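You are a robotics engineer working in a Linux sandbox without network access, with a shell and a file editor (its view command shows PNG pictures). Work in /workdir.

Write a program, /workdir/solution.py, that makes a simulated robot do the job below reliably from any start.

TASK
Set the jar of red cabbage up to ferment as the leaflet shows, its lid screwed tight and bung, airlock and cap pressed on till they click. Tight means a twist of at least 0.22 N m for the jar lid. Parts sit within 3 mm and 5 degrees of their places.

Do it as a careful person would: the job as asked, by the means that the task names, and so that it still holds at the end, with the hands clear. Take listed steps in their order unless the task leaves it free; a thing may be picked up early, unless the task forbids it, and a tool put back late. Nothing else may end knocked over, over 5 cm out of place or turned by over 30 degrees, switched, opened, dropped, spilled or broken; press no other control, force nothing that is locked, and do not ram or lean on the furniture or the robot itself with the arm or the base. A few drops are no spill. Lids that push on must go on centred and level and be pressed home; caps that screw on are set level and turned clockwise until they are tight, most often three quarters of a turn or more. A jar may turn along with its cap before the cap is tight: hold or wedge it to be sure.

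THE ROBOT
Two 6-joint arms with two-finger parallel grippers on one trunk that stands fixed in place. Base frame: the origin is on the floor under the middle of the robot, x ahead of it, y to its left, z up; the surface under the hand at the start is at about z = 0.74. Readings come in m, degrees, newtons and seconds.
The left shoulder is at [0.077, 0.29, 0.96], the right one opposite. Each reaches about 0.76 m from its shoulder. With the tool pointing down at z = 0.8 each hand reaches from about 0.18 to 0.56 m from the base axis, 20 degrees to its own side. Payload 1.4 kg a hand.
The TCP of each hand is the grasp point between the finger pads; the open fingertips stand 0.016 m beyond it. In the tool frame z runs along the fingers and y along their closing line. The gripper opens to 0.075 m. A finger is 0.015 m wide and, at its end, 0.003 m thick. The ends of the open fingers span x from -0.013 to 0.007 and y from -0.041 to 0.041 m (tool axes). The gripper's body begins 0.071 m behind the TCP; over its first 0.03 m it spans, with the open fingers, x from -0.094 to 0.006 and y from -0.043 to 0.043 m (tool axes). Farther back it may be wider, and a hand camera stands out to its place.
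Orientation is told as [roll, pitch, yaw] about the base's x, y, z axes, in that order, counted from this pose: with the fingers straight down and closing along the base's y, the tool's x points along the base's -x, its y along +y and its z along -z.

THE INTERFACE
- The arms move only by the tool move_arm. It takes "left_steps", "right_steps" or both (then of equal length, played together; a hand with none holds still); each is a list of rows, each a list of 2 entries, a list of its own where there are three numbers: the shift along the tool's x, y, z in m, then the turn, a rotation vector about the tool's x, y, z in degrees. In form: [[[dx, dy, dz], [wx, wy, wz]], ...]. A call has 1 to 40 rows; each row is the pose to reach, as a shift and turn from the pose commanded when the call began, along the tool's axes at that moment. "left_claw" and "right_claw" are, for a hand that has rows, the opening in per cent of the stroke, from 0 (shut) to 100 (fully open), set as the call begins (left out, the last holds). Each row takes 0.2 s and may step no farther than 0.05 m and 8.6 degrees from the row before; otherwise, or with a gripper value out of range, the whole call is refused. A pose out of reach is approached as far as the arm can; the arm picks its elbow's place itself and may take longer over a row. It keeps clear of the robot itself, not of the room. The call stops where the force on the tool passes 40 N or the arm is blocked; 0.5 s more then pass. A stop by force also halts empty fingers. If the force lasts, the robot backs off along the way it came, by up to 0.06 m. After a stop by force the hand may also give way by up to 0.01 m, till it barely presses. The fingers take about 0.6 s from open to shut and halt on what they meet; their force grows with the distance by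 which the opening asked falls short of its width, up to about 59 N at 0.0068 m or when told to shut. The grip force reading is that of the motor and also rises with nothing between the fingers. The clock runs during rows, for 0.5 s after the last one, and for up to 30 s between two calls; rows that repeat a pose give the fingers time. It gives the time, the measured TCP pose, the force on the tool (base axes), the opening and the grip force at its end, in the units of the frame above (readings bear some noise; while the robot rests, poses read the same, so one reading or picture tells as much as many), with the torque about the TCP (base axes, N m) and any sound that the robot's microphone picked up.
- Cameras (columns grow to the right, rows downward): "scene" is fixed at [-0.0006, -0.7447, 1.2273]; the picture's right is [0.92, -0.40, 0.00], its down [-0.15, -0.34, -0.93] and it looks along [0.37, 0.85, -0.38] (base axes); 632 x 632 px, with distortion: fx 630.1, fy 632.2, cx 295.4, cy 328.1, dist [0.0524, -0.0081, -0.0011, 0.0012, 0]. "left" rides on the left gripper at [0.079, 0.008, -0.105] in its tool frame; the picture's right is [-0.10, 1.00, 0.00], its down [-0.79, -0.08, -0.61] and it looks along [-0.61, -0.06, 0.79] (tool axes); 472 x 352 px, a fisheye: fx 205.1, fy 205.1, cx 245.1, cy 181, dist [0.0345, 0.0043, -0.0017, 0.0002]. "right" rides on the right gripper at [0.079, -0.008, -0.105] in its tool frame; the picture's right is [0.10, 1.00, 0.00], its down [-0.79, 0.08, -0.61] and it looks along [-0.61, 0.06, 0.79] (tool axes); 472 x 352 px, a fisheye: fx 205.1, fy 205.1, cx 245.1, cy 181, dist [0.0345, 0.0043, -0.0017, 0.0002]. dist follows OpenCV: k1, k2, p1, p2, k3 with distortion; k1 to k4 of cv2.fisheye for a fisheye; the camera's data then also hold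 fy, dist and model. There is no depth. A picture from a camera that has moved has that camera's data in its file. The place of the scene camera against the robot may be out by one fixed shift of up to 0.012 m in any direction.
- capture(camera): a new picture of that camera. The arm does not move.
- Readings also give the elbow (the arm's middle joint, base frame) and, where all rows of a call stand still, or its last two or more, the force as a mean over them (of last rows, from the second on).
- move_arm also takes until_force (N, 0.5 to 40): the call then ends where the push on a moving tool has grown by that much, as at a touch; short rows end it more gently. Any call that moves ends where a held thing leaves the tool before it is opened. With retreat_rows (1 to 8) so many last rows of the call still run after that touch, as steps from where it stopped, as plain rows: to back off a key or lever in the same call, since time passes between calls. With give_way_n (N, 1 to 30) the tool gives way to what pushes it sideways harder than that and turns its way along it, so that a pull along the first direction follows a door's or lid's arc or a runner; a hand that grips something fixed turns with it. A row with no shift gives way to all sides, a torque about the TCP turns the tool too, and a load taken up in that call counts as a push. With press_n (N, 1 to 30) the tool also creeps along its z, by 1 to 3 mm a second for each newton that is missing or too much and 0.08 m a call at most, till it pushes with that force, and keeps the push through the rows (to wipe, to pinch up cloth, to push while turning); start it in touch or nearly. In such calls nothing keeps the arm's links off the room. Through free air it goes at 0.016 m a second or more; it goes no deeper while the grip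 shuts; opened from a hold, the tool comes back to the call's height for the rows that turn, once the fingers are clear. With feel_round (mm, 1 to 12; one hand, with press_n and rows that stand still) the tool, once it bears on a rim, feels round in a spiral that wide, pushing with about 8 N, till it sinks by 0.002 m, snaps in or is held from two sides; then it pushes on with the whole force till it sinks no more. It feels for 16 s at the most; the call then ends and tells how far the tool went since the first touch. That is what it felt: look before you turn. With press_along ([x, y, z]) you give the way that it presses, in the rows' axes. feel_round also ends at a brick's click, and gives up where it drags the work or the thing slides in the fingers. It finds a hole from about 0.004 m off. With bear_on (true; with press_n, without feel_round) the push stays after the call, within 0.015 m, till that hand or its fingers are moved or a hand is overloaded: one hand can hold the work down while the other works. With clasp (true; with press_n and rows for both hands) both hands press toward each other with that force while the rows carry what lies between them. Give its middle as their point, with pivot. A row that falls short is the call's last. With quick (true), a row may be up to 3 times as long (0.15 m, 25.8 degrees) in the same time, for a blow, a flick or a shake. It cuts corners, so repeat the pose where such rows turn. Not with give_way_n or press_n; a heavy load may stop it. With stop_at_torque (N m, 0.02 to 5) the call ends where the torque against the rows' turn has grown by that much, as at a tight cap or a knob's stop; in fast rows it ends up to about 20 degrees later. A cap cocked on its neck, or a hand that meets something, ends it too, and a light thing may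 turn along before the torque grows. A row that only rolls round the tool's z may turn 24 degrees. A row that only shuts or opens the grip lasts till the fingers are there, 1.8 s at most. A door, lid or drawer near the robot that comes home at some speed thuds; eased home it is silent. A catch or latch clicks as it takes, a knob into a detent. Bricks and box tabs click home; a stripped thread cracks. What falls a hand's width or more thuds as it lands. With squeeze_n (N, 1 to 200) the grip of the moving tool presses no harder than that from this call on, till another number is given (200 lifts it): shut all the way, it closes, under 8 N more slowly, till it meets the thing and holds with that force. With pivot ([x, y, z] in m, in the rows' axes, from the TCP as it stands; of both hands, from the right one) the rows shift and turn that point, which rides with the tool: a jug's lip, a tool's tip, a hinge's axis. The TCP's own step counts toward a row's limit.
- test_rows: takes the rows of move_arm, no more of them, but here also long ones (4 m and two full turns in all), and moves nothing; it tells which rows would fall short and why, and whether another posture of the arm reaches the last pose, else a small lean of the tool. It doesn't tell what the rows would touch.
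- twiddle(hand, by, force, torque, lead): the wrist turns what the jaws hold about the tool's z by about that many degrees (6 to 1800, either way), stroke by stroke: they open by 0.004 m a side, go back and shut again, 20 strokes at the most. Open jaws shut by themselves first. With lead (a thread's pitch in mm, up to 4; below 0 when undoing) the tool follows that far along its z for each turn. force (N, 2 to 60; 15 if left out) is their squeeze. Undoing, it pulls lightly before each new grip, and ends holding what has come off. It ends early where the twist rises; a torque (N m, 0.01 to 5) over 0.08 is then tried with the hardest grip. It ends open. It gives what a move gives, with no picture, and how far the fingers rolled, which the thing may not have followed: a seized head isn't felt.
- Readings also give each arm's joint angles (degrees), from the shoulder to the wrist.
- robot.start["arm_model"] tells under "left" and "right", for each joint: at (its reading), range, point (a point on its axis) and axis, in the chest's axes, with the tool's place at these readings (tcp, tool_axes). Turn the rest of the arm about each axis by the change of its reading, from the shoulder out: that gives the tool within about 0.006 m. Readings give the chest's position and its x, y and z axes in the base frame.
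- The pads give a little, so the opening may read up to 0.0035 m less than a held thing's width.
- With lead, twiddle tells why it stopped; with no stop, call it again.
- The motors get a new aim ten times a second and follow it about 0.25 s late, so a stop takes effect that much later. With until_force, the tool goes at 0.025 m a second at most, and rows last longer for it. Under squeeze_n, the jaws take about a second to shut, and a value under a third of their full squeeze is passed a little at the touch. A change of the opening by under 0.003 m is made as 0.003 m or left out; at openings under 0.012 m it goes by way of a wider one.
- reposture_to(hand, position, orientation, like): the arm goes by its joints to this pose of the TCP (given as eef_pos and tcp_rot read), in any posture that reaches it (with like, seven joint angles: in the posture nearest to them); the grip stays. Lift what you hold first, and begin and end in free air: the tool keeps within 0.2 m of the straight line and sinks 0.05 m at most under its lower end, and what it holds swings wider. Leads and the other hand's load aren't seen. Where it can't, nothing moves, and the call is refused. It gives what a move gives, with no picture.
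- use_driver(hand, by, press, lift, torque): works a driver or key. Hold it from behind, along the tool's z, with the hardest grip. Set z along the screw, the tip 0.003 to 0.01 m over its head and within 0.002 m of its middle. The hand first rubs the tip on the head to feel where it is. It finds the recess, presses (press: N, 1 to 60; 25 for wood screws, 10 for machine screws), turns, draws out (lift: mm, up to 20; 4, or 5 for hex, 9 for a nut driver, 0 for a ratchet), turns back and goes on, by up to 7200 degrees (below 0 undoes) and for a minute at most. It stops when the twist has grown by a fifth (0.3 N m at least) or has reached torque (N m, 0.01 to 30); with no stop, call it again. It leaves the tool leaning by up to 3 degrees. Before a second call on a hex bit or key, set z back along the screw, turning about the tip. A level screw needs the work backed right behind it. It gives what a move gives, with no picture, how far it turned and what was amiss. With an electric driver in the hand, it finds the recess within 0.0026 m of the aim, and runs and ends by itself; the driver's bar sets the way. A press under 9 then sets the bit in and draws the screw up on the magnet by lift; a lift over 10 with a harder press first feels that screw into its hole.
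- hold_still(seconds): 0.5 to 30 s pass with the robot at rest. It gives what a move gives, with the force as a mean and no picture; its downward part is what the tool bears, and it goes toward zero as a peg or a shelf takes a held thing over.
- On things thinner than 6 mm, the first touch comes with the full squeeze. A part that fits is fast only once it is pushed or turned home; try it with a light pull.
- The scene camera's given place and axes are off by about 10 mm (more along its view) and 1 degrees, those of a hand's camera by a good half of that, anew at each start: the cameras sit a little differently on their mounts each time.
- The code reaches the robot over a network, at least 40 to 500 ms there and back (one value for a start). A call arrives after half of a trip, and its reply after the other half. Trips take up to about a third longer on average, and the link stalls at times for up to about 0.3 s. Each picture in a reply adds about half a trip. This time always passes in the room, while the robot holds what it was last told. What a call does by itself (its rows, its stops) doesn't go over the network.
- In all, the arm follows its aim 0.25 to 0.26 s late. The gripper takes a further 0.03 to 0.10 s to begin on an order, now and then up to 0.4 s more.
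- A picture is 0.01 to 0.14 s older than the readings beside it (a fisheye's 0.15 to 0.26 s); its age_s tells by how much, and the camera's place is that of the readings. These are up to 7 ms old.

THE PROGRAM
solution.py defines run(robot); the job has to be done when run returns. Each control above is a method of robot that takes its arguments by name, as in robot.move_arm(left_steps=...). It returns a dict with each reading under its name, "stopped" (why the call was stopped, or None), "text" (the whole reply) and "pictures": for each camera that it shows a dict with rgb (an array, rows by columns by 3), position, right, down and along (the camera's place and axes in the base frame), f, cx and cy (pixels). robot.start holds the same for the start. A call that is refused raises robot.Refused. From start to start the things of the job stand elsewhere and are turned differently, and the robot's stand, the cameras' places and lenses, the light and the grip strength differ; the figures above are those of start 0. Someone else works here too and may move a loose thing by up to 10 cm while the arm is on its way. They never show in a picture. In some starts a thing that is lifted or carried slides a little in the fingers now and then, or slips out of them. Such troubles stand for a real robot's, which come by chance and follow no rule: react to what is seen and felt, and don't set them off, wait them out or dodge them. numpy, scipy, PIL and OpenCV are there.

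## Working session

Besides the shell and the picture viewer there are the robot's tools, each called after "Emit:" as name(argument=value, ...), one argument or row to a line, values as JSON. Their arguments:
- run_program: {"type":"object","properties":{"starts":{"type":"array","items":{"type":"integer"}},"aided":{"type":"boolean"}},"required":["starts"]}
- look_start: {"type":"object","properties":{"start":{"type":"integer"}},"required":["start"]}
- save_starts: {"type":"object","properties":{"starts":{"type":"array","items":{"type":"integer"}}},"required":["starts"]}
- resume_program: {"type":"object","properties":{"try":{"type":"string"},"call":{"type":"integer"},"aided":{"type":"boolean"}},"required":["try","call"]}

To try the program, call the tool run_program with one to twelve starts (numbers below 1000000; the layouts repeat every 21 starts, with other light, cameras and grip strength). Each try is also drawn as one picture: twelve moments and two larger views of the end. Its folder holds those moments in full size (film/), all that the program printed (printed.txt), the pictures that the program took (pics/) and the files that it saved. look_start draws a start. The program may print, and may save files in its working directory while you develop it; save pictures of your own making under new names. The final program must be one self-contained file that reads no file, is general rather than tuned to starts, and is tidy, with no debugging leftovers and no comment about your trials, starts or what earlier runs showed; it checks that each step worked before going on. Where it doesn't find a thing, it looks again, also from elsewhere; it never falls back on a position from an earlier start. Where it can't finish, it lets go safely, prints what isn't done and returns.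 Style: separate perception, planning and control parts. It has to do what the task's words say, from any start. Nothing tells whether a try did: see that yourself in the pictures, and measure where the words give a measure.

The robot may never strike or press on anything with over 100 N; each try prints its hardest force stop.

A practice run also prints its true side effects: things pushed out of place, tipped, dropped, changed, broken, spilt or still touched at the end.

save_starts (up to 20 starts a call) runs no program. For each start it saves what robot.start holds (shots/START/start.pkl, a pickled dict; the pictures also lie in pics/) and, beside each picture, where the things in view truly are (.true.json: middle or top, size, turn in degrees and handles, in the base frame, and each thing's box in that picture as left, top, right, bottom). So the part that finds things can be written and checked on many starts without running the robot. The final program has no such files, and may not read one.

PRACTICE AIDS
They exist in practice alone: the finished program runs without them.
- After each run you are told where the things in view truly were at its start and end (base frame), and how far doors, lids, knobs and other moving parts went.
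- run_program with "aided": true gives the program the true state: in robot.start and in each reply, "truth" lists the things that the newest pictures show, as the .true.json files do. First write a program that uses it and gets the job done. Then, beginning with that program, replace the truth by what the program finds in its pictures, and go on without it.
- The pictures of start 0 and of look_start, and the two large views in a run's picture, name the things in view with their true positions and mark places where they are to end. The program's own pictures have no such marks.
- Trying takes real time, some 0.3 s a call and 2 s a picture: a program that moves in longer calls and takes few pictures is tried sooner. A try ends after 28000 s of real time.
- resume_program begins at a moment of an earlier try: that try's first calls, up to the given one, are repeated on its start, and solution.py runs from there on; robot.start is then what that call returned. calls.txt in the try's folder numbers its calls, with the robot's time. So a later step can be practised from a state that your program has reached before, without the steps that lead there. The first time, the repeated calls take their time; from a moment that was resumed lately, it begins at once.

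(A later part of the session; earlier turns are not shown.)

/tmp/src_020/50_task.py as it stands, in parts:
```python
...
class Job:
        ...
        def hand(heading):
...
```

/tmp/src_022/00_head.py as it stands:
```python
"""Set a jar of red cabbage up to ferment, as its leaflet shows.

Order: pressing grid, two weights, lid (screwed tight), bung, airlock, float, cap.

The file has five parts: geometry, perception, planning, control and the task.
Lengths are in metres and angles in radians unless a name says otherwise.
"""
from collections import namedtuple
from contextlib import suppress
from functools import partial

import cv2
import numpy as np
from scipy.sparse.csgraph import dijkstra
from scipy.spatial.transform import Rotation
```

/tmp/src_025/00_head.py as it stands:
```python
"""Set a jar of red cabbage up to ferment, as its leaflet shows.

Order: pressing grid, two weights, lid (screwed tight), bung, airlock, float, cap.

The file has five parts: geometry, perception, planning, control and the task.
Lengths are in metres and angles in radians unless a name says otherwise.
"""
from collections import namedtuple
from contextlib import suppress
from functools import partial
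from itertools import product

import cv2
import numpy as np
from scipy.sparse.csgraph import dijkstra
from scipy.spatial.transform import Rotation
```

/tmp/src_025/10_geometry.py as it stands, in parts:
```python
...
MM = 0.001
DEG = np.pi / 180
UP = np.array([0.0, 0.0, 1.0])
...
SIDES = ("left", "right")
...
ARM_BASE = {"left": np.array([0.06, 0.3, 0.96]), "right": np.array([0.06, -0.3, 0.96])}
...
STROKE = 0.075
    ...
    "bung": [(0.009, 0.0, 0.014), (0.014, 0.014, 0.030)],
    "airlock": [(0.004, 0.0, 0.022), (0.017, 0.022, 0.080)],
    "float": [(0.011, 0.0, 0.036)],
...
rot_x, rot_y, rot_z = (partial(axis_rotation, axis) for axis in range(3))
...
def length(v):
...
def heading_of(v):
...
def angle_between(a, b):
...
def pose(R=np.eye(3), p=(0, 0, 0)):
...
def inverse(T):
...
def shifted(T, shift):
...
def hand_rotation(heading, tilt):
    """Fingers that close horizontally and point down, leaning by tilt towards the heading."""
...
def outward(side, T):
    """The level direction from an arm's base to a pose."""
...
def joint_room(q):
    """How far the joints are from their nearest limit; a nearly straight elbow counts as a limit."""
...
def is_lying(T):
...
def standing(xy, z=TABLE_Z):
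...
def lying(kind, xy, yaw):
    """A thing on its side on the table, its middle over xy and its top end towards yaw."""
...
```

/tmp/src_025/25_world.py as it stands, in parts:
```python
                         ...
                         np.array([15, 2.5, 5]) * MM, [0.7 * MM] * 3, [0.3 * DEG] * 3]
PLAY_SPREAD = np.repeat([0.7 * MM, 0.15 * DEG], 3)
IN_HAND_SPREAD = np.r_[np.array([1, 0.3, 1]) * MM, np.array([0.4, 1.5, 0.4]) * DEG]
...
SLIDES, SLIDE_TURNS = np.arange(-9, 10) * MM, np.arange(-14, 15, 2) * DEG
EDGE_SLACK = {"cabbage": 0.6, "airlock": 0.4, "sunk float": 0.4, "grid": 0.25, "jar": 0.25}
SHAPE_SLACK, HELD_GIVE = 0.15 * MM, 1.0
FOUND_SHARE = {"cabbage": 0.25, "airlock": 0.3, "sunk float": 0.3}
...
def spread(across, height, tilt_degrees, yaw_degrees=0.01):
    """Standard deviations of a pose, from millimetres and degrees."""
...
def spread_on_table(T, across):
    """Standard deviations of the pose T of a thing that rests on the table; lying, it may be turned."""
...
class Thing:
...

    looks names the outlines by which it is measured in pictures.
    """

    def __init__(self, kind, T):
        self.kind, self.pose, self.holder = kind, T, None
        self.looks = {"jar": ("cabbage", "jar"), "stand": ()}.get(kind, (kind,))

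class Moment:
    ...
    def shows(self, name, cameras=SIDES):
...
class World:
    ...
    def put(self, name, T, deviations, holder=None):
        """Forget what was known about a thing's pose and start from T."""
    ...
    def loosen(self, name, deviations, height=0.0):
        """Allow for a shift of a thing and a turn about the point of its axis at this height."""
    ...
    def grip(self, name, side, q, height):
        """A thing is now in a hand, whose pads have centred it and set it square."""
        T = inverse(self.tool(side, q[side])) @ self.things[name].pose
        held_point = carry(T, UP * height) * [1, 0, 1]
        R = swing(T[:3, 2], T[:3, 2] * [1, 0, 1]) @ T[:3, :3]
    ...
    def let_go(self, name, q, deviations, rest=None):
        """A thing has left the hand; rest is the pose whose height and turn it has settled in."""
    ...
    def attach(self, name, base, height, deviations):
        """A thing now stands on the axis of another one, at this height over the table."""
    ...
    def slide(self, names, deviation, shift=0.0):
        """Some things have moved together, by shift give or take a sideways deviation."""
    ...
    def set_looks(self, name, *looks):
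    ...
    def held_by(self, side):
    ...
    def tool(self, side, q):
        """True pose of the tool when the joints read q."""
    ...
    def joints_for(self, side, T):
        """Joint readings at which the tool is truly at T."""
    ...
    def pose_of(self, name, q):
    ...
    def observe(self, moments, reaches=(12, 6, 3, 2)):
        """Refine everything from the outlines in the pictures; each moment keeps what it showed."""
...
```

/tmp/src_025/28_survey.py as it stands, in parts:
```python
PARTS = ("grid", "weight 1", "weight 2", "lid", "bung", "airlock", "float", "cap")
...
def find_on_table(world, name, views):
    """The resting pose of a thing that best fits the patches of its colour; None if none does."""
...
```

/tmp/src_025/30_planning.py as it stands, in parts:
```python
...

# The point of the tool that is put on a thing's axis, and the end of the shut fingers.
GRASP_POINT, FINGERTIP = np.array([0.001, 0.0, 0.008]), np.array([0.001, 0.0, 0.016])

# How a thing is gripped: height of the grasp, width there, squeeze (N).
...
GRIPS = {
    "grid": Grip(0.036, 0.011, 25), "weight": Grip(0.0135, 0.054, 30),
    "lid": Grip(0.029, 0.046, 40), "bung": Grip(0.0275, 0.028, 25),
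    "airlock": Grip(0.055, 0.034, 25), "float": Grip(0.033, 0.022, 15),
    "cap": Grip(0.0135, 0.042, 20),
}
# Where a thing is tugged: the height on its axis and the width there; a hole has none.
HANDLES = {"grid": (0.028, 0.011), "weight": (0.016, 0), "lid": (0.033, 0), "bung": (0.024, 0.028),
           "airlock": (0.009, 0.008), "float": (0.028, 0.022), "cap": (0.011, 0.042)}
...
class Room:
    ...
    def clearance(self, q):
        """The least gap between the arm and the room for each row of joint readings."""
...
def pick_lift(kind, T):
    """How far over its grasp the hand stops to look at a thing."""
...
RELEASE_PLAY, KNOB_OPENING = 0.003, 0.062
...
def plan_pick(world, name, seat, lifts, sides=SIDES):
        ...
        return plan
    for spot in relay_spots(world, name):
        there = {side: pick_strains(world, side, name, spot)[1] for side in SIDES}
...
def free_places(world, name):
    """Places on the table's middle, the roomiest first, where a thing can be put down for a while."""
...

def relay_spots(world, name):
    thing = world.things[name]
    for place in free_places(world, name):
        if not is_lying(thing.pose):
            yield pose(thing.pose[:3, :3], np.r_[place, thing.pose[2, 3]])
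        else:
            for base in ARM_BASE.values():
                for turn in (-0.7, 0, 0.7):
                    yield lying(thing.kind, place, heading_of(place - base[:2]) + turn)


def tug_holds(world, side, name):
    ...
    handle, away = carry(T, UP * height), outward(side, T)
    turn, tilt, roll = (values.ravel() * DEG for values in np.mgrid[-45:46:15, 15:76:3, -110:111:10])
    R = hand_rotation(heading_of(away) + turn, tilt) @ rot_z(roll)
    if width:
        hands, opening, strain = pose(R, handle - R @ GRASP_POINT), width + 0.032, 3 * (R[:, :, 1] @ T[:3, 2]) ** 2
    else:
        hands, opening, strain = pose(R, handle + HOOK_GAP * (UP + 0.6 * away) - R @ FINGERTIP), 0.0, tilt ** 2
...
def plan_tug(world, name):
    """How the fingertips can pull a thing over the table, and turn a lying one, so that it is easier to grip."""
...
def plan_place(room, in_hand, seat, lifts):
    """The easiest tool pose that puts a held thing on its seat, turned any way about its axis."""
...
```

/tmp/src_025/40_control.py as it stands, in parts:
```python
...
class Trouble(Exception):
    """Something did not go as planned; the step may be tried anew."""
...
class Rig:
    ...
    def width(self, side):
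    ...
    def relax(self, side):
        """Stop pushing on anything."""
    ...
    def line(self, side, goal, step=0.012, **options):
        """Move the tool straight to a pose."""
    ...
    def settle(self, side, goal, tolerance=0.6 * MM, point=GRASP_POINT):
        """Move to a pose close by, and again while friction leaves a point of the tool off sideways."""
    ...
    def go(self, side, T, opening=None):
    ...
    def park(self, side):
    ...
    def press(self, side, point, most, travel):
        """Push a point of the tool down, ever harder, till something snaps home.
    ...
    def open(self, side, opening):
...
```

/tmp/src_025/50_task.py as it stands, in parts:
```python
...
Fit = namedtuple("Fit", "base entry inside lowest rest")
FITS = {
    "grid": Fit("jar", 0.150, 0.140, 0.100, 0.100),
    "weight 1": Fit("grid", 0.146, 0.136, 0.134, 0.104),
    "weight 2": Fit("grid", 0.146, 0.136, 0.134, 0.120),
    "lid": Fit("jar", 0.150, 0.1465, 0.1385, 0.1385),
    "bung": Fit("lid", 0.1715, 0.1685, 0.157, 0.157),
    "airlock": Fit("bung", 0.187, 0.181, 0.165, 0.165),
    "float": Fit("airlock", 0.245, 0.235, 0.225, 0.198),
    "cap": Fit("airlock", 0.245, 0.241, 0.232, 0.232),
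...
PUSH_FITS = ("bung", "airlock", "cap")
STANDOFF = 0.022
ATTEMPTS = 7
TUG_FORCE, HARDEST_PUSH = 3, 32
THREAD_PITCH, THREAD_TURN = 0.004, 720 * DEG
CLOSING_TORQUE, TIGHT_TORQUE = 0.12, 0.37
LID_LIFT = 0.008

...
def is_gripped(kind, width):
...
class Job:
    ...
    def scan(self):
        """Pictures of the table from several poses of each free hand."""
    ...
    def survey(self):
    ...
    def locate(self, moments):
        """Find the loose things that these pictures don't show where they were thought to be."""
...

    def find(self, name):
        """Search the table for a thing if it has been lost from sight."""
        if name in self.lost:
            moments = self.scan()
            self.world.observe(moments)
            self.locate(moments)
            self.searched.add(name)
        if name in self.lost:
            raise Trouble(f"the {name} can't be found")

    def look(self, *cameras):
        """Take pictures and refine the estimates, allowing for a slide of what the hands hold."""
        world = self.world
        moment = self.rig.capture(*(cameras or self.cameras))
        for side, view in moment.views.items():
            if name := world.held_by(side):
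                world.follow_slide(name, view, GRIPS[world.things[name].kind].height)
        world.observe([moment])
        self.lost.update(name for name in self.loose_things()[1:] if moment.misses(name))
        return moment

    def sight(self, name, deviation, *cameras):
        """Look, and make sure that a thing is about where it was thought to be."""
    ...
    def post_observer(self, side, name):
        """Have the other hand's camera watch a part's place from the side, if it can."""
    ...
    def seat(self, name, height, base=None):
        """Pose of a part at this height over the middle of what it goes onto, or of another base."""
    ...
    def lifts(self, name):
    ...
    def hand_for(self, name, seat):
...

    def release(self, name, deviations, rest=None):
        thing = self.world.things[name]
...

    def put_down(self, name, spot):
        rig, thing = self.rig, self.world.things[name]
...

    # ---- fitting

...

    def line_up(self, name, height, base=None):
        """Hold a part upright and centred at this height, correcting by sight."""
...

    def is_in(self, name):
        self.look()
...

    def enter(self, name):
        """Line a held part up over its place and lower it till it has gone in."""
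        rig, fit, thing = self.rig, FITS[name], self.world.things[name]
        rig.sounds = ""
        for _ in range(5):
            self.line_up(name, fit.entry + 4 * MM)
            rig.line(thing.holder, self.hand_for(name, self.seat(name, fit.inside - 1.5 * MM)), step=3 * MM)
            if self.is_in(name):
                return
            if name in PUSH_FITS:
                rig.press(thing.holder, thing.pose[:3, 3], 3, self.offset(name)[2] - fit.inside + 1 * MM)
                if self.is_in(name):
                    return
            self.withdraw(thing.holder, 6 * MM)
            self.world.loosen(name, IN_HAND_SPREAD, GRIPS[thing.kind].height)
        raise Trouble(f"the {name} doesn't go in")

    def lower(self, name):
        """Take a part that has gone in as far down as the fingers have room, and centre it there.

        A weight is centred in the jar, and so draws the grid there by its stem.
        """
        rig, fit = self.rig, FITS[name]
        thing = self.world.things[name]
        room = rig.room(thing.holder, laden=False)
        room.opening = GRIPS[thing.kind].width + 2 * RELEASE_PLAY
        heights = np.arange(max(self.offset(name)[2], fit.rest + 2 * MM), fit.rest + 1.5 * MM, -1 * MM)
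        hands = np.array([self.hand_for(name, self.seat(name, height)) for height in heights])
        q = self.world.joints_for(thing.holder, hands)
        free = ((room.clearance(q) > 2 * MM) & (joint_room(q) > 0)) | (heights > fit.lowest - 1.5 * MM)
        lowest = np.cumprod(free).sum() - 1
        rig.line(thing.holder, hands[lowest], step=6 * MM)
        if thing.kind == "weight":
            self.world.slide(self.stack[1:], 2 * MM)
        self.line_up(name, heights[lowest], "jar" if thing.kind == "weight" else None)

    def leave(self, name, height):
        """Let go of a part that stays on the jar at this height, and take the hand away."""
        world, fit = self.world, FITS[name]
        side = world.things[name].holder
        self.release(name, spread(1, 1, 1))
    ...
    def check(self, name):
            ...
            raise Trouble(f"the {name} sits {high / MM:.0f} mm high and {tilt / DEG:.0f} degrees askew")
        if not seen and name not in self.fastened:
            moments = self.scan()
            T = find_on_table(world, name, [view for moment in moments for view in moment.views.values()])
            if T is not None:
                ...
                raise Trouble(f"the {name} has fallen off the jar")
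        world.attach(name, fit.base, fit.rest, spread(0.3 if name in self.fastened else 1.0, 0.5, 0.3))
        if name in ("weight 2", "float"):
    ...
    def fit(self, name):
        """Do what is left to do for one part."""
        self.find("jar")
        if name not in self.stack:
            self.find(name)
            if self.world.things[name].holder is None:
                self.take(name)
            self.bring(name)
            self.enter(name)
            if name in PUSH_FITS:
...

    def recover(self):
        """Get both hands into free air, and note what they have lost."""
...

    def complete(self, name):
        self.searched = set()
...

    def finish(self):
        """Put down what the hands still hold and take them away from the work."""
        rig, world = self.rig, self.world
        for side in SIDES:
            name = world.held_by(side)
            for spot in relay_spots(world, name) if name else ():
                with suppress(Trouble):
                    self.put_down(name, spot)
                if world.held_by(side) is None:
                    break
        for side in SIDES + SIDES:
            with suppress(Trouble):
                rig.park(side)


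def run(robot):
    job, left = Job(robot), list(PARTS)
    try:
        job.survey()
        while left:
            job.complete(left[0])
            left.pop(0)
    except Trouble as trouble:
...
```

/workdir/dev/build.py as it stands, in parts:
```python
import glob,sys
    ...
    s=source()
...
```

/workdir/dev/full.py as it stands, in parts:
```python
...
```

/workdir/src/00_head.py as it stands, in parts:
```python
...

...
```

View /workdir/pics/m.png

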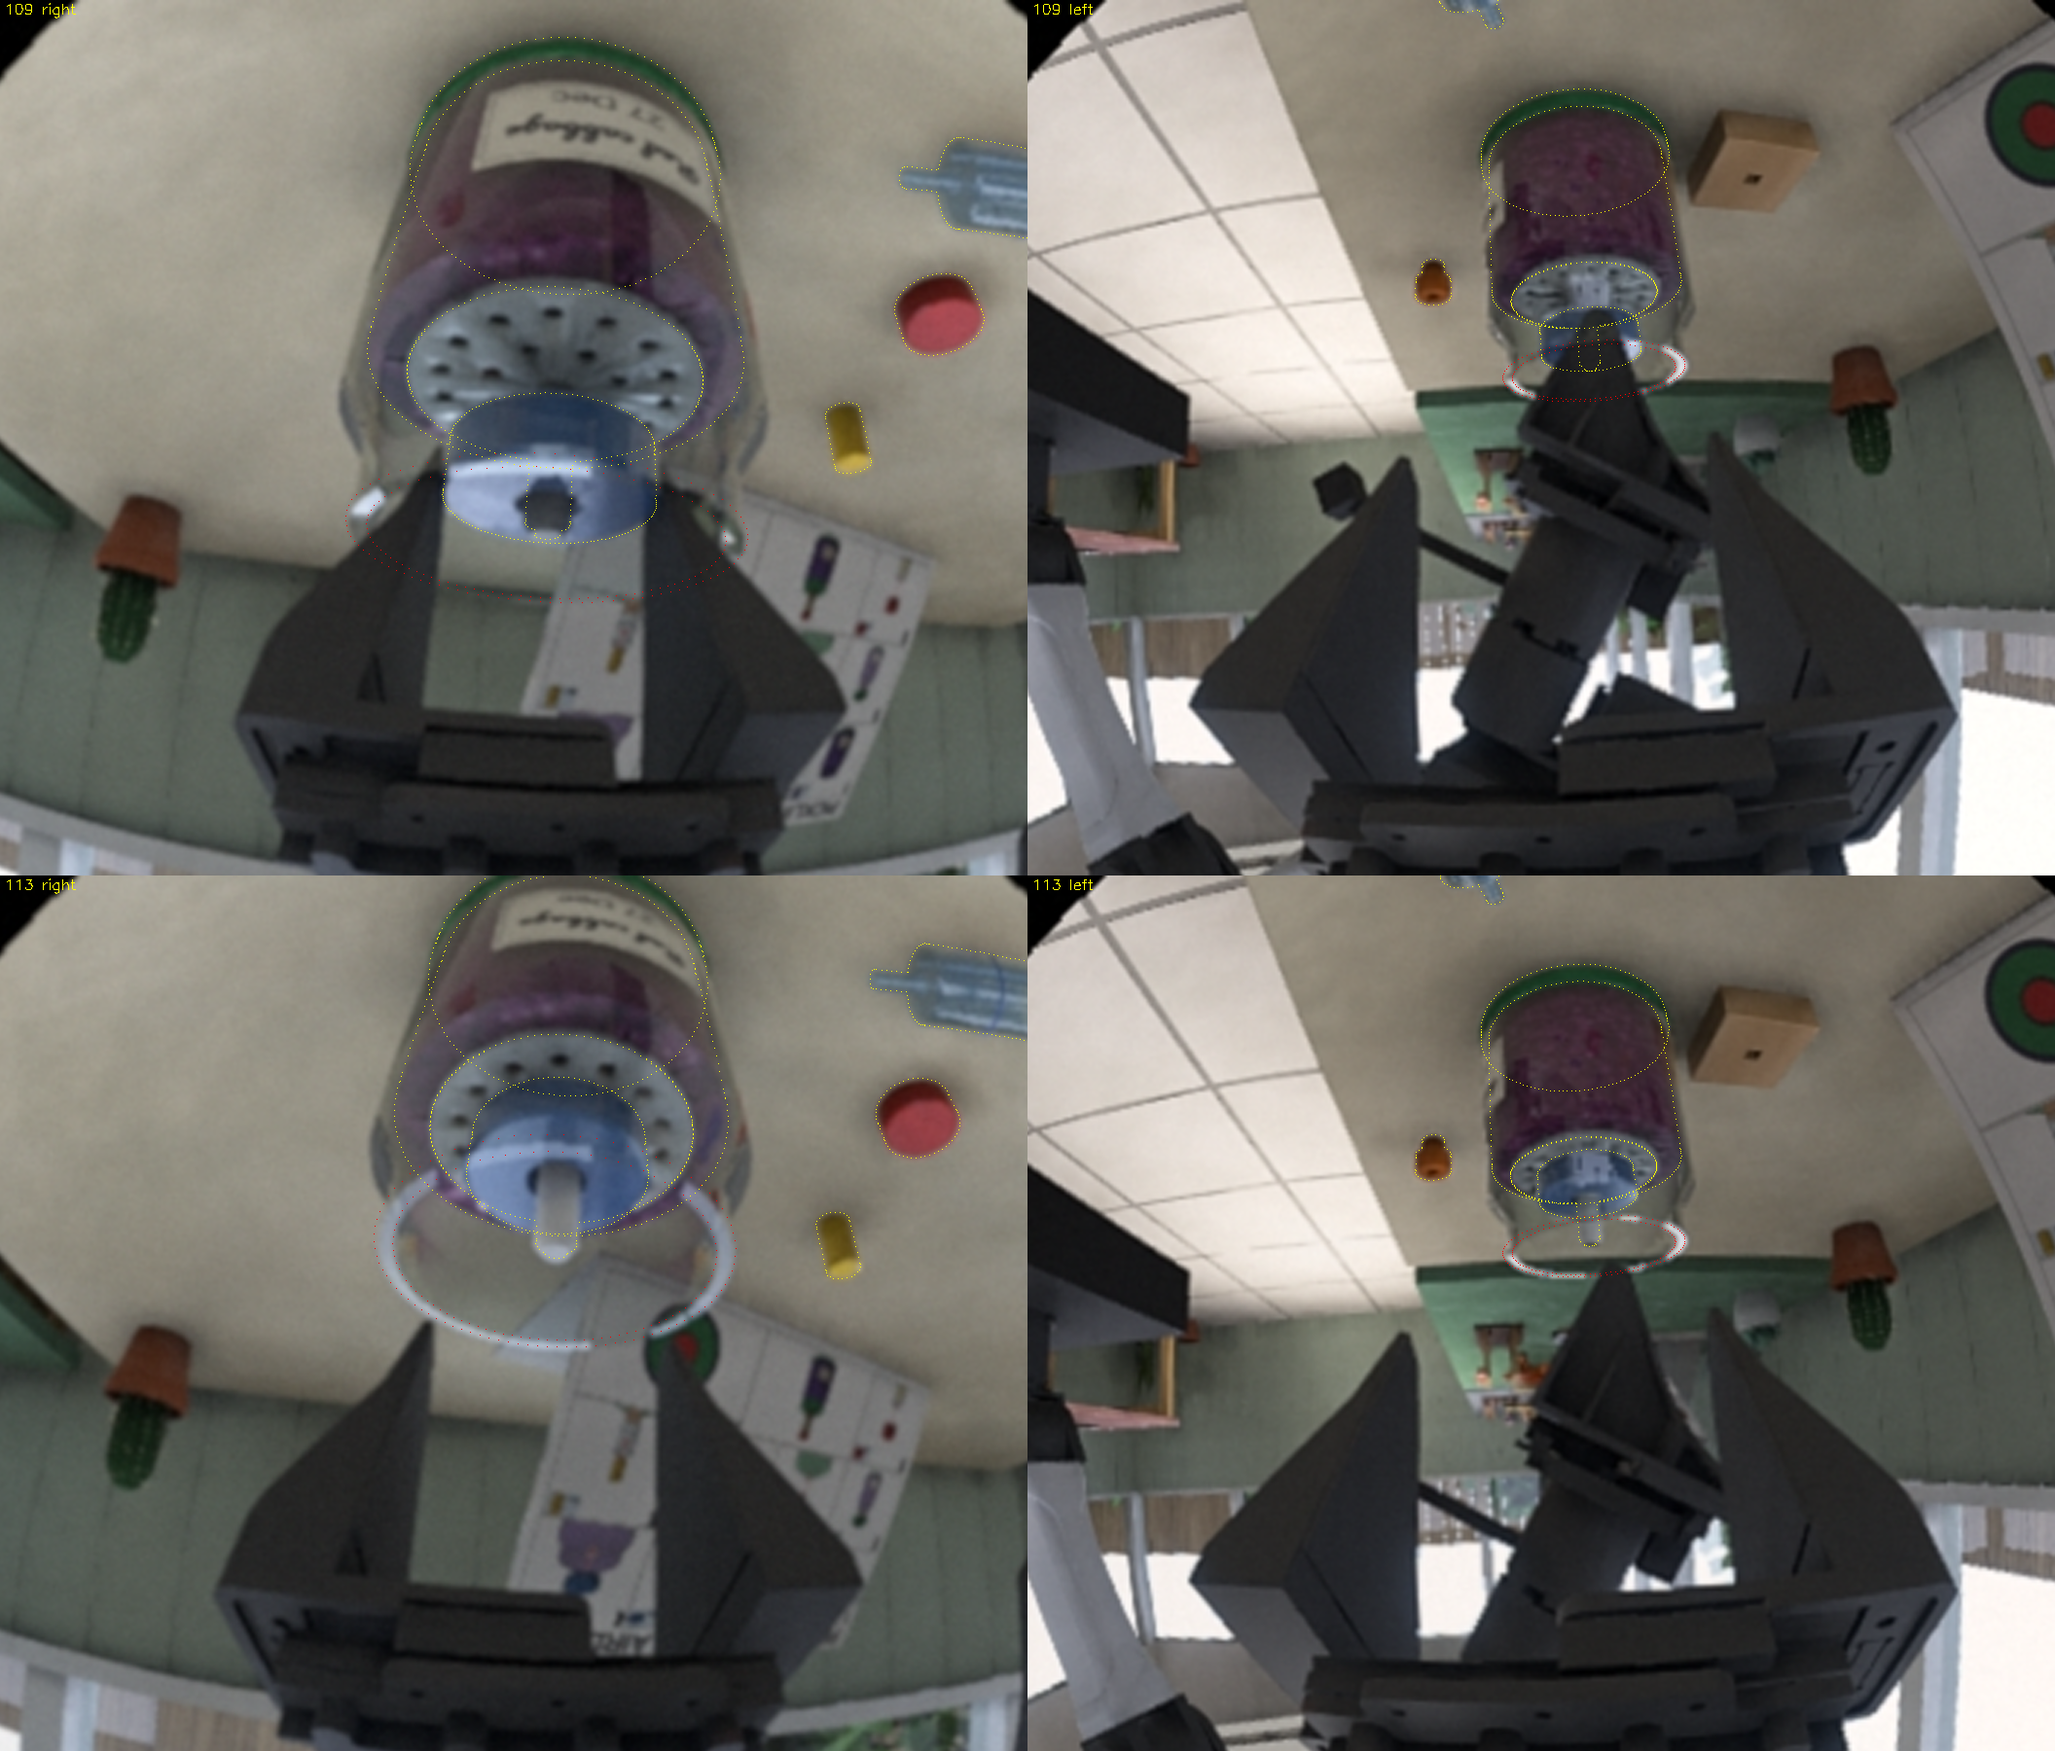

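```bash
cd /workdir; sleep 420; cat /tmp/b2.out
```

```text
>> PLAY_SPREAD=np.repeat([0.7*MM,0.7*DEG],3);SHAPES["airlock"]=[(0.004,0,0.0235),(0.017,0.0235,0.081)]
grid     n 8 fwd +0.78±0.54 side +0.28±0.25 z +0.84±0.69 tilt 0.6 max 0.8 | rms 1.02 max 1.62
weight   n15 fwd +0.55±0.64 side -0.07±0.40 z +0.79±0.52 tilt 0.5 max 1.8 | rms 0.94 max 2.08
lid      n 7 fwd +1.16±0.23 side +0.17±0.31 z +0.85±0.38 tilt 0.3 max 0.4 | rms 1.24 max 1.55
bung     n 7 fwd +0.19±0.57 side -0.04±0.15 z +0.73±0.24 tilt 0.7 max 1.2 | rms 0.62 max 1.00
airlock  n 7 fwd +0.58±0.71 side +0.14±0.83 z +1.12±0.55 tilt 0.9 max 1.6 | rms 1.25 max 1.82
float    n 6 fwd +0.49±0.38 side +0.11±0.51 z +0.73±0.38 tilt 0.4 max 0.6 | rms 0.81 max 1.29
cap      n 6 fwd +0.56±0.36 side +0.20±0.39 z +0.52±0.46 tilt 0.4 max 0.6 | rms 0.80 max 1.21
all rms 0.976
128s
>> PLAY_SPREAD=np.repeat([1.5*MM,0.7*DEG],3);SHAPES["airlock"]=[(0.004,0,0.025),(0.017,0.025,0.081)]
grid     n 8 fwd +0.75±0.55 side +0.19±0.31 z +0.85±0.61 tilt 0.6 max 0.8 | rms 1.00 max 1.67
weight   n15 fwd +0.53±0.65 side -0.07±0.40 z +0.70±0.47 tilt 0.5 max 1.7 | rms 0.93 max 2.24
lid      n 7 fwd +1.09±0.34 side +0.32±0.35 z +1.16±0.28 tilt 0.3 max 0.4 | rms 1.24 max 1.73
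bung     n 7 fwd +0.14±0.60 side -0.05±0.13 z +0.86±0.17 tilt 0.6 max 0.8 | rms 0.64 max 1.00
airlock  n 7 fwd +0.54±0.64 side +0.12±0.75 z +0.60±0.52 tilt 0.8 max 1.6 | rms 1.13 max 1.72
float    n 6 fwd +0.48±0.39 side +0.13±0.45 z +0.80±0.42 tilt 0.7 max 2.0 | rms 0.78 max 1.14
cap      n 6 fwd +0.50±0.37 side +0.25±0.36 z +0.72±0.52 tilt 0.4 max 0.6 | rms 0.76 max 1.13
all rms 0.950
122s
>> PLAY_SPREAD=np.repeat([1.5*MM,0.35*DEG],3);SHAPES["airlock"]=[(0.004,0,0.025),(0.017,0.025,0.080)]
grid     n 8 fwd +0.82±0.65 side +0.40±0.44 z +0.58±0.69 tilt 0.6 max 0.9 | rms 1.20 max 1.91
weight   n15 fwd +0.57±0.63 side -0.06±0.38 z +0.64±0.54 tilt 0.5 max 1.7 | rms 0.93 max 2.15
lid      n 7 fwd +1.16±0.35 side +0.40±0.40 z +1.05±0.31 tilt 0.3 max 0.4 | rms 1.33 max 1.85
bung     n 7 fwd +0.17±0.60 side -0.05±0.17 z +0.87±0.16 tilt 0.6 max 0.9 | rms 0.65 max 0.98
airlock  n 7 fwd +0.42±0.84 side +0.09±0.76 z +0.66±0.74 tilt 0.7 max 1.3 | rms 1.21 max 2.06
float    n 6 fwd +0.42±0.38 side +0.10±0.49 z +0.71±0.38 tilt 0.4 max 0.6 | rms 0.76 max 1.00
cap      n 6 fwd +0.57±0.49 side +0.34±0.35 z +0.62±0.54 tilt 0.3 max 0.6 | rms 0.90 max 1.28
all rms 1.021
111s
>> PLAY_SPREAD=np.repeat([0.7*MM,0.7*DEG],3);SHAPE_SLACK=0.08*MM
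grid     n 8 fwd +0.76±0.55 side +0.28±0.27 z +0.85±0.69 tilt 0.6 max 0.8 | rms 1.01 max 1.66
weight   n15 fwd +0.55±0.65 side -0.08±0.40 z +0.79±0.53 tilt 0.5 max 1.7 | rms 0.95 max 2.22
lid      n 7 fwd +1.11±0.22 side +0.18±0.33 z +0.88±0.37 tilt 0.3 max 0.4 | rms 1.19 max 1.49
bung     n 7 fwd +0.17±0.59 side -0.04±0.15 z +0.75±0.25 tilt 0.6 max 1.2 | rms 0.63 max 1.03
airlock  n 7 fwd +0.44±0.63 side +0.16±0.88 z +1.69±0.48 tilt 0.9 max 1.5 | rms 1.18 max 1.83
float    n 6 fwd +0.42±0.35 side +0.13±0.46 z +0.63±0.38 tilt 0.4 max 0.6 | rms 0.73 max 1.18
cap      n 6 fwd +0.47±0.36 side +0.20±0.38 z +0.44±0.46 tilt 0.4 max 0.7 | rms 0.73 max 1.21
all rms 0.951
113s
>> PLAY_SPREAD=np.repeat([0.7*MM,0.7*DEG],3);EDGE_SLACK["cabbage"]=1.5
```

```bash
cd /workdir; tail -10 /tmp/b2.out; diff -rq src /tmp/src_025 && echo same
```

```text
>> PLAY_SPREAD=np.repeat([0.7*MM,0.7*DEG],3);EDGE_SLACK["cabbage"]=1.5
grid     n 8 fwd +0.68±0.68 side +0.21±0.41 z +0.77±0.86 tilt 0.6 max 0.8 | rms 1.07 max 1.52
weight   n15 fwd +0.56±0.64 side -0.08±0.41 z +0.77±0.56 tilt 0.5 max 1.8 | rms 0.95 max 2.18
lid      n 7 fwd +0.85±0.28 side +0.31±0.36 z +0.73±0.39 tilt 0.3 max 0.4 | rms 1.02 max 1.28
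bung     n 7 fwd +0.18±0.57 side -0.04±0.16 z +0.72±0.25 tilt 0.6 max 1.2 | rms 0.62 max 0.98
airlock  n 7 fwd +0.46±0.67 side +0.19±0.78 z +1.72±0.59 tilt 0.9 max 1.4 | rms 1.14 max 1.75
float    n 6 fwd +0.46±0.36 side +0.12±0.48 z +0.55±0.40 tilt 0.4 max 0.6 | rms 0.77 max 1.24
cap      n 6 fwd +0.51±0.38 side +0.19±0.39 z +0.35±0.47 tilt 0.4 max 0.6 | rms 0.77 max 1.29
all rms 0.933
113s
same
```

```bash
cd /workdir; python3 - <<'E'
import re
def sub(f,a,b,n=1):
    s=open(f).read();assert s.count(a)>=1,(f,a);assert n==0 or s.count(a)==n,(f,a,s.count(a));open(f,'w').write(s.replace(a,b))
G,W,P,C,T='src/10_geometry.py','src/25_world.py','src/30_planning.py','src/40_control.py','src/50_task.py'
sub(G,'[(0.004, 0.0, 0.022), (0.017, 0.022, 0.080)]','[(0.004, 0.0, 0.025), (0.017, 0.025, 0.0805)]')
sub(W,'PLAY_SPREAD = np.repeat([0.7 * MM, 0.15 * DEG], 3)','PLAY_SPREAD = np.repeat([1.0 * MM, 0.6 * DEG], 3)')
sub(W,'"cabbage": 0.6,','"cabbage": 0.9,')
sub(W,'SHAPE_SLACK, HELD_GIVE = 0.15 * MM, 1.0','SHAPE_SLACK, HELD_GIVE = 0.1 * MM, 1.0')
sub(W,'''    looks names the outlines by which it is measured in pictures.
    """

    def __init__(self, kind, T):
        self.kind, self.pose, self.holder = kind, T, None
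''','''    looks names the outlines by which it is measured in pictures; resting is its last pose outside a hand.
    """

    def __init__(self, kind, T):
        self.kind, self.pose, self.resting, self.holder = kind, T, T, None
''')
sub(W,'''        T = inverse(self.tool(side, q[side])) @ self.things[name].pose
        held_point''','''        self.things[name].resting = self.things[name].pose
        T = inverse(self.tool(side, q[side])) @ self.things[name].pose
        held_point''')
# planning
sub(P,'''def relay_spots(world, name):
    thing = world.things[name]
    for place in free_places(world, name):
        if not is_lying(thing.pose):
            yield pose(thing.pose[:3, :3], np.r_[place, thing.pose[2, 3]])
        else:
            for base in ARM_BASE.values():
                for turn in (-0.7, 0, 0.7):
                    yield lying(thing.kind, place, heading_of(place - base[:2]) + turn)
''','''def relay_spots(world, name, T):
    """Poses at free places in which a thing rests as it does at T."""
    for place in free_places(world, name):
        if not is_lying(T):
            yield pose(T[:3, :3], np.r_[place, T[2, 3]])
        else:
            for base, turn in product(ARM_BASE.values(), (-0.7, 0, 0.7)):
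                yield lying(world.things[name].kind, place, heading_of(place - base[:2]) + turn)
''')
sub(P,'for spot in relay_spots(world, name):','for spot in relay_spots(world, name, here):')
sub(P,'HANDLES = {"grid": (0.028, 0.011),','HANDLES = {"grid": (0.040, 0.011),')
sub(P,'''    turn, tilt, roll = (values.ravel() * DEG for values in np.mgrid[-45:46:15, 15:76:3, -110:111:10])
    R = hand_rotation(heading_of(away) + turn, tilt) @ rot_z(roll)
    if width:
        hands, opening, strain = pose(R, handle - R @ GRASP_POINT), width + 0.032, 3 * (R[:, :, 1] @ T[:3, 2]) ** 2
''','''    turns = (-45, -30, -18, -10, 0, 10, 18, 30, 45)
    turn, tilt, roll = (values.ravel() * DEG for values in np.meshgrid(turns, range(15, 76, 2), range(-110, 111, 5)))
    R = hand_rotation(heading_of(away) + turn, tilt) @ rot_z(roll)
    if width:
        hands, opening, strain = pose(R, handle - R @ PINCH_POINT), width + 0.024, 3 * (R[:, :, 1] @ T[:3, 2]) ** 2
''')
sub(P,'''# The point of the tool that is put on a thing's axis, and the end of the shut fingers.
GRASP_POINT, FINGERTIP = np.array([0.001, 0.0, 0.008]), np.array([0.001, 0.0, 0.016])
''','''# The point of the tool that is put on a thing's axis to grip it or only to tug it, and the end of the shut fingers.
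GRASP_POINT, PINCH_POINT, FINGERTIP = MM * np.array([(1, 0, 8), (-2, 0, 12), (1, 0, 16)])
''')
E
grep -n "TUG_FORCE\|def hover\|self.hover" src/*.py
```

```text
src/50_task.py:28:TUG_FORCE, HARDEST_PUSH = 3, 32
src/50_task.py:185:            rig.shut(side, TUG_FORCE)
src/50_task.py:187:            hand, force = shifted(hand, -HOOK_GAP * UP), -TUG_FORCE * UP
src/50_task.py:219:    def hover(self, name, seat, lifts):
src/50_task.py:239:        rig.go(side, self.hover(name, spot, (0, 0.04)))
src/50_task.py:250:        hand = self.hover(name, self.seat(name, FITS[name].lowest), self.lifts(name))
src/50_task.py:254:        rig.go(side, self.hover(name, self.seat(name, FITS[name].lowest), self.lifts(name)))
```

```bash
cd /workdir; python3 - <<'E'
def sub(f,a,b,n=1):
    s=open(f).read();assert s.count(a)>=1,(f,a);assert n==0 or s.count(a)==n,(f,a,s.count(a));open(f,'w').write(s.replace(a,b))
def between(f,a,b,new):
    s=open(f).read();i=s.index(a);j=s.index(b,i) if b else len(s);open(f,'w').write(s[:i]+new+s[j:])
T='src/50_task.py'
sub('src/00_head.py','from itertools import product','from itertools import chain, product')
sub(T,'"float": Fit("airlock", 0.245, 0.235, 0.225, 0.198)','"float": Fit("airlock", 0.245, 0.235, 0.230, 0.198)')
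sub(T,'''STANDOFF = 0.022
''','''STANDOFF = 0.022
# How much farther from the hand's camera than it looks the middle of the jar is, and that of any other base.
JAR_BIAS, BASE_BIAS = 0.9 * MM, 0.4 * MM
# Where a part is aimed, ahead of and beside that middle, one try after another till it goes in.
AIMS = MM * np.array([(0, 0), (-1.8, 0), (-0.9, 1.7), (-0.9, -1.7), (1.5, 0), (-3.3, 0), (0.8, 2), (0.8, -2)])
''')
between(T,'    def find(self, name):','    def look(self','''    def find(self, name):
        """Search the table if anything has been lost from sight; this part and the jar have to turn up."""
        needed = {name, "jar"}
        if self.lost & needed or self.lost - self.searched:
            moments = self.scan()
            self.searched |= self.lost
            self.world.observe(moments)
            self.locate(moments)
        if self.lost & needed:
            raise Trouble(f"the {min(self.lost & needed)} can't be found")

    def seek_fallen(self, name):
        """Look on the table for a part that has been left on the jar and doesn't show there."""
        world = self.world
        T = find_on_table(world, name, [view for moment in self.scan() for view in moment.views.values()])
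        if T is not None:
            self.stack.remove(name)
            world.put(name, T, spread_on_table(T, 10))
            world.set_looks(name, world.things[name].kind)
            raise Trouble(f"the {name} has fallen off the jar")

''')
between(T,'    def hover(self','    def release(self','''    def hover(self, name, seat, lifts):
        """The easiest tool pose that has a held thing over a seat by the last of the lifts; None if there is none."""
        thing = self.world.things[name]
        hand = plan_place(self.rig.room(thing.holder, laden=False), thing.pose, seat, lifts)
        return None if hand is None else shifted(hand, UP * lifts[-1])

''')
between(T,'    def put_down(self','    # ---- fitting','''    def put_down(self, name, *wishes):
        """Put a held thing on the table: at a pose wished for, else where it was, else at any free place."""
        rig, thing = self.rig, self.world.things[name]
        side = thing.holder
        for spot in chain(wishes, [thing.resting], relay_spots(self.world, name, thing.resting)):
            if (hand := self.hover(name, spot, (0.004, 0.04))) is not None:
                break
        else:
            raise Trouble(f"there is no place for the {name}")
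        rig.go(side, hand)
        self.look(side)
        rig.line(side, self.hand_for(name, shifted(spot, 5 * MM * UP)))
        rig.line(side, self.hand_for(name, shifted(spot, -1 * MM * UP)))
        self.release(name, spread_on_table(spot, 3), spot)
        self.withdraw(side, pick_lift(thing.kind, spot))
        self.sight(name, 0.0, side)

    def over_seat(self, name):
        """Tool pose that has a held part over its place. If it is held too badly for that, it is put down."""
        hand = self.hover(name, self.seat(name, FITS[name].lowest), self.lifts(name))
        if hand is None:
            self.put_down(name)
            raise Trouble(f"the {name} can't be fitted as it was held")
        return hand

    def bring(self, name):
        """Carry a part over the jar, stopping short of it to see that it is still there."""
        rig, side = self.rig, self.world.things[name].holder
        hand = self.over_seat(name)
        short = shifted(hand, 0.04 * UP - 0.07 * outward(side, hand))
        rig.go(side, short if np.isfinite(rig.room(side).strain(short)) else hand)
        self.sight("jar", 4 * MM, side)
        rig.go(side, self.over_seat(name))
        self.post_observer(side, name)
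        self.sight("jar", 2 * MM)

''')
between(T,'    def line_up(self','    def is_in(self','''    def aim(self, name, base, ahead=0.0, beside=0.0):
        """The shift, from the middle of a base as it looks, to a point near its true middle."""
        heading = heading_of(self.rig.tool(self.world.things[name].holder)[:3, 1]) - np.pi / 2
        return rot_z(heading) @ [ahead + (JAR_BIAS if base == "jar" else BASE_BIAS), beside, 0]

    def line_up(self, name, height, base, aim):
        """Hold a part upright at this height and off the middle of a base by aim, correcting by sight."""
        rig, thing = self.rig, self.world.things[name]
        for tolerance in np.linspace(0.7, 1.1, 5):
            goal = shifted(self.seat(name, height, base), aim)
            rig.settle(thing.holder, self.hand_for(name, goal), point=thing.pose[:3, 3])
            self.look()
            tilt = angle_between(rig.pose_of(name)[:3, 2], UP)
            if length((self.offset(name, base) - aim)[:2]) < tolerance * MM and tilt < 1.2 * tolerance * DEG:
                break

''')
between(T,'    def enter(self','    def leave(self','''    def enter(self, name):
        """Line a held part up over its place and lower it till it has gone in."""
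        rig, fit, thing = self.rig, FITS[name], self.world.things[name]
        rig.sounds = ""
        for ahead, beside in AIMS:
            aim = self.aim(name, fit.base, ahead, beside)
            self.line_up(name, fit.entry + 4.5 * MM, fit.base, aim)
            goal = shifted(self.seat(name, fit.inside - 1.5 * MM), aim)
            rig.line(thing.holder, self.hand_for(name, goal), step=3 * MM)
            if self.is_in(name):
                return
            if name in PUSH_FITS:
                rig.press(thing.holder, thing.pose[:3, 3], 3, self.offset(name)[2] - fit.inside + 1 * MM)
                if self.is_in(name):
                    return
            self.withdraw(thing.holder, 6 * MM)
            self.world.loosen(name, IN_HAND_SPREAD, GRIPS[thing.kind].height)
        self.withdraw(thing.holder)
        self.put_down(name)
        raise Trouble(f"the {name} doesn't go in")

    def lower(self, name):
        """Take a part that has gone in as far down as the fingers have room, and centre it there.

        A weight is centred in the jar, and so draws the grid there by its stem. As its hole has some play,
        the second weight is held a little to the far side of wherever the first has come to lie.
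        """
        rig, world, fit = self.rig, self.world, FITS[name]
        thing = world.things[name]
        base = "jar" if thing.kind == "weight" else fit.base
        aim = self.aim(name, base)
        if name == "weight 2":
            aim[:2] -= np.clip(0.6 * (self.offset("weight 1", base) - aim)[:2], -1 * MM, 1 * MM)
        room = rig.room(thing.holder, laden=False)
        room.opening = GRIPS[thing.kind].width + 2 * RELEASE_PLAY
        heights = np.arange(max(self.offset(name)[2], fit.rest + 2 * MM), fit.rest + 1.5 * MM, -1 * MM)
        hands = np.array([self.hand_for(name, self.seat(name, height)) for height in heights])
        q = world.joints_for(thing.holder, hands)
        free = ((room.clearance(q) > 2 * MM) & (joint_room(q) > 0)) | (heights > fit.lowest - 1.5 * MM)
        lowest = np.cumprod(free).sum() - 1
        rig.line(thing.holder, hands[lowest], step=6 * MM)
        if thing.kind == "weight":
            world.slide(self.stack[1:], 2 * MM)
        self.line_up(name, heights[lowest], base, aim)

''')
between(T,'''        if not seen and name not in self.fastened:
            moments = self.scan()''','''        world.attach(name, fit.base, fit.rest, spread(0.3''','''        if not seen and name not in self.fastened:
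            self.seek_fallen(name)
''')
sub(T,'''        self.find("jar")
        if name not in self.stack:
            self.find(name)
            if''','''        self.find(name)
        if name in self.stack and name not in self.fastened and not self.look().shows(name):
            self.seek_fallen(name)
        if name not in self.stack:
            if''')
between(T,'    def recover(self):','    def complete(self','''    def note_slip(self, name):
        """A part has left the fingers: right over its place it has probably dropped in, elsewhere it is lost."""
        if length(self.offset(name)[:2]) < 5 * MM:
            self.leave(name, FITS[name].inside)
        else:
            self.world.let_go(name, self.rig.q, spread(1, 1, 1), standing((0, 0)))
            self.lost.add(name)

    def recover(self):
        """Get both hands into free air, and note what they have lost."""
        rig, world = self.rig, self.world
        for side in SIDES:
            with suppress(Trouble):
                name = world.held_by(side)
                if name and not is_gripped(world.things[name].kind, rig.width(side)):
                    self.note_slip(name)
                rig.relax(side)
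                if world.held_by(side) is None and rig.opening[side] == 0:
                    rig.open(side, min(rig.width(side) + 0.016, STROKE))
                if rig.room(side).clearance(rig.q[side])[0] < 0.03:
                    self.withdraw(side, 0.05)

''')
between(T,'    def finish(self):',None,'''    def finish(self):
        """Put down what the hands still hold and take them away from the work."""
        for side in SIDES * 3:
            try:
                if name := self.world.held_by(side):
                    self.put_down(name)
                self.rig.park(side)
            except Trouble:
                self.recover()


def run(robot):
    job, left = Job(robot), list(PARTS)
    try:
        job.survey()
        while left:
            job.complete(left[0])
            left.pop(0)
    except Exception as trouble:
        print(f"Giving up ({trouble}). Not fitted: {', '.join(left)}.")
    job.finish()
''')
E
grep -n "w20\|w0\.\|left the tool" runs/025_start13/trace.txt | grep -B1 -A1 "left the" | cut -c1-260; sed -n 288,294p runs/025_start13/trace.txt | cut -c1-260
```

```text
201:#133 t202 move l n5 d[ -0.5 -49.6 -27.4]  -> p[682.  248.9 813.5] F[ 0.5 -0.2 -0.8] M[-0.05, 0.01, 0.01] w0.0 g11  
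290:#188 t276 move l n6 d[-30.6   2.2 -24.2]  -> p[687.9  63.4 823.4] F[ 2.  -0.9 -2.1] M[-0.03, -0.04, 0.03] w27.5 g0 STOP stopped in row 5 (left hand): the held thing left the tool; the commanded pose is now the measured one {'stopped in row 5 (left hand)': 
291:!! Fitting the lid: the left arm was stopped: stopped in row 5 (left hand): the held thing left the tool; the commanded pose is now the measured one.
293:#189 t277 move l n3 d[ 0. -0.  0.]  -> p[688.   62.6 824.1] F[-0.7  0.2 -0.2] M[-0.01, -0.05, 0.03] w0.0 g45  
605:#430 t668 move l n7 d[-41.5   1.9 -33. ]  -> p[ 490.6 -187.7  816.9] F[-1.5  0.4 -1. ] M[-0.05, -0.03, 0.02] w22.4 g0 STOP stopped in row 5 (left hand): the held thing left the tool; the commanded pose is now the measured one {'stopped in row 5 (left hand)
606:!! Fitting the airlock: the left arm was stopped: stopped in row 5 (left hand): the held thing left the tool; the commanded pose is now the measured one.
608:#431 t670 move l n3 d[ 0. -0.  0.]  -> p[ 490.6 -187.3  816.2] F[ 0.7 -0.8 -0.3] M[0.02, -0.02, 0.02] w0.0 g25  
#186 t272 move l n3 d[ 1.1 -0.4  0.2]  -> p[687.4  62.7 783.7] F[ 0.8 -0.4  0.5] M[0.01, 0.05, -0.03] w63.2 g0  
#187 t274 move l n3 d[0. 0. 0.] {'squeeze_n': 40, 'left_claw': 0.0} -> p[687.4  62.4 784.1] F[ 0.2 -0.2  0.3] M[-0.01, -0.01, -0.02] w44.2 g36  
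#188 t276 move l n6 d[-30.6   2.2 -24.2]  -> p[687.9  63.4 823.4] F[ 2.  -0.9 -2.1] M[-0.03, -0.04, 0.03] w27.5 g0 STOP stopped in row 5 (left hand): the held thing left the tool; the commanded pose is now the measured one {'stopped in row 5 (left hand)': 'the
!! Fitting the lid: the left arm was stopped: stopped in row 5 (left hand): the held thing left the tool; the commanded pose is now the measured one.
-- recover
#189 t277 move l n3 d[ 0. -0.  0.]  -> p[688.   62.6 824.1] F[-0.7  0.2 -0.2] M[-0.01, -0.05, 0.03] w0.0 g45  
#190 t278 move l n2 d[0. 0. 0.] {'left_claw': 21.33} -> p[688.1  62.4 824.4] F[-0.  -0.4  0.1] M[0.02, 0.04, -0.04] w16.0 g0  
```

```bash
cd /workdir; python3 - <<'E'
def sub(f,a,b,n=1):
    s=open(f).read();assert s.count(a)==n,(f,a,s.count(a));open(f,'w').write(s.replace(a,b))
T='src/50_task.py'
sub(T,'''                name = world.held_by(side)
                if name and not is_gripped(world.things[name].kind, rig.width(side)):
                    self.note_slip(name)
                rig.relax(side)
''','''                rig.relax(side)
                name = world.held_by(side)
                if name and not is_gripped(world.things[name].kind, rig.width(side)):
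                    self.note_slip(name)
''')
E
python3 dev/build.py; cat > /tmp/f3.py <<'E'
import sys,time;sys.path.insert(0,'/workdir/dev')
from ov import *
st=pickle.load(open('/workdir/runs/025_start17/state_survey.pkl','rb'));w=world_from(st['world'])
for dx in (0,0.002,0.004,0.006,0.008):
    w.things['grid'].pose=standing((0.799+dx,0.254))
    t=time.time();p=plan_tug(w,'grid')
    if p is None: print(dx,None);continue
    print(dx,p.side,p.twist,'tilt',angle_between(p.hand[:3,2],-UP)/DEG,'incl',np.arcsin(p.hand[2,1])/DEG,w.joints_for(p.side,p.hand)/DEG,time.time()-t)
E
python3 /tmp/f3.py; python3 dev/t_plan.py 5 12 13 17 20
```

```text
0 left [-0.08  0.04  0.    0.    0.    0.  ] tilt 65.00000000005343 incl 39.85570743161873 [ -3.91  86.62  32.33  -2.6   -9.06 -49.06] 1.2533934116363525
0.002 left [-0.08  0.04  0.    0.    0.    0.  ] tilt 65.00000000005343 incl 39.85570743161873 [ -3.9   88.12  29.22  -0.99  -9.06 -49.06] 1.0734636783599854
0.004 left [-0.08  0.04  0.    0.    0.    0.  ] tilt 67.00000000004866 incl 44.841471914063206 [ -1.94  87.87  31.86  -4.45 -18.3  -57.91] 0.9873220920562744
0.006 left [-0.08  0.04  0.    0.    0.    0.  ] tilt 67.00000000004866 incl 44.841471914063206 [ -1.94  89.4   28.66  -2.79 -18.3  -57.9 ] 0.8504459857940674
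0.008 left [-0.08  0.04  0.    0.    0.    0.  ] tilt 69.00000000004398 incl 45.65664919516548 [ -1.83  89.36  30.59  -6.76 -18.65 -57.3 ] 0.7772138118743896
5 gri l35|wei l30|wei l30|lid l35|bun r50|air DRAG (array([-0.06,  0.01,  0.  ,  0.  ,  0.  ,  0.7 ]), 'left', 45, 4)|air r130 RELAY|flo l45|cap l40 8.9s
12 gri l30|wei l25|wei l35|lid l30|bun l25|air r140 RELAY roll-24|flo l50|cap l35 3.3s
13 gri l15|wei DRAG (array([-0.09,  0.01,  0.  ,  0.  ,  0.  ,  0.  ]), 'left', 55, -55)|wei l45|wei r35|lid l50|bun r20|air l40|flo l25|cap r30 3.0s
17 gri DRAG (array([-0.08,  0.04,  0.  ,  0.  ,  0.  ,  0.  ]), 'left', 63, 35)|gri l50|wei l40|wei l40|lid l55|bun l10|air l40|flo l25|cap l20 2.8s
20 gri l20|wei r50|wei l35 RELAY|lid l35|bun l15|air r85|flo r35|cap l25 2.9s
```

```bash
cd /workdir; python3 dev/build.py dev dev/full.py
```

```text
(no output)
```

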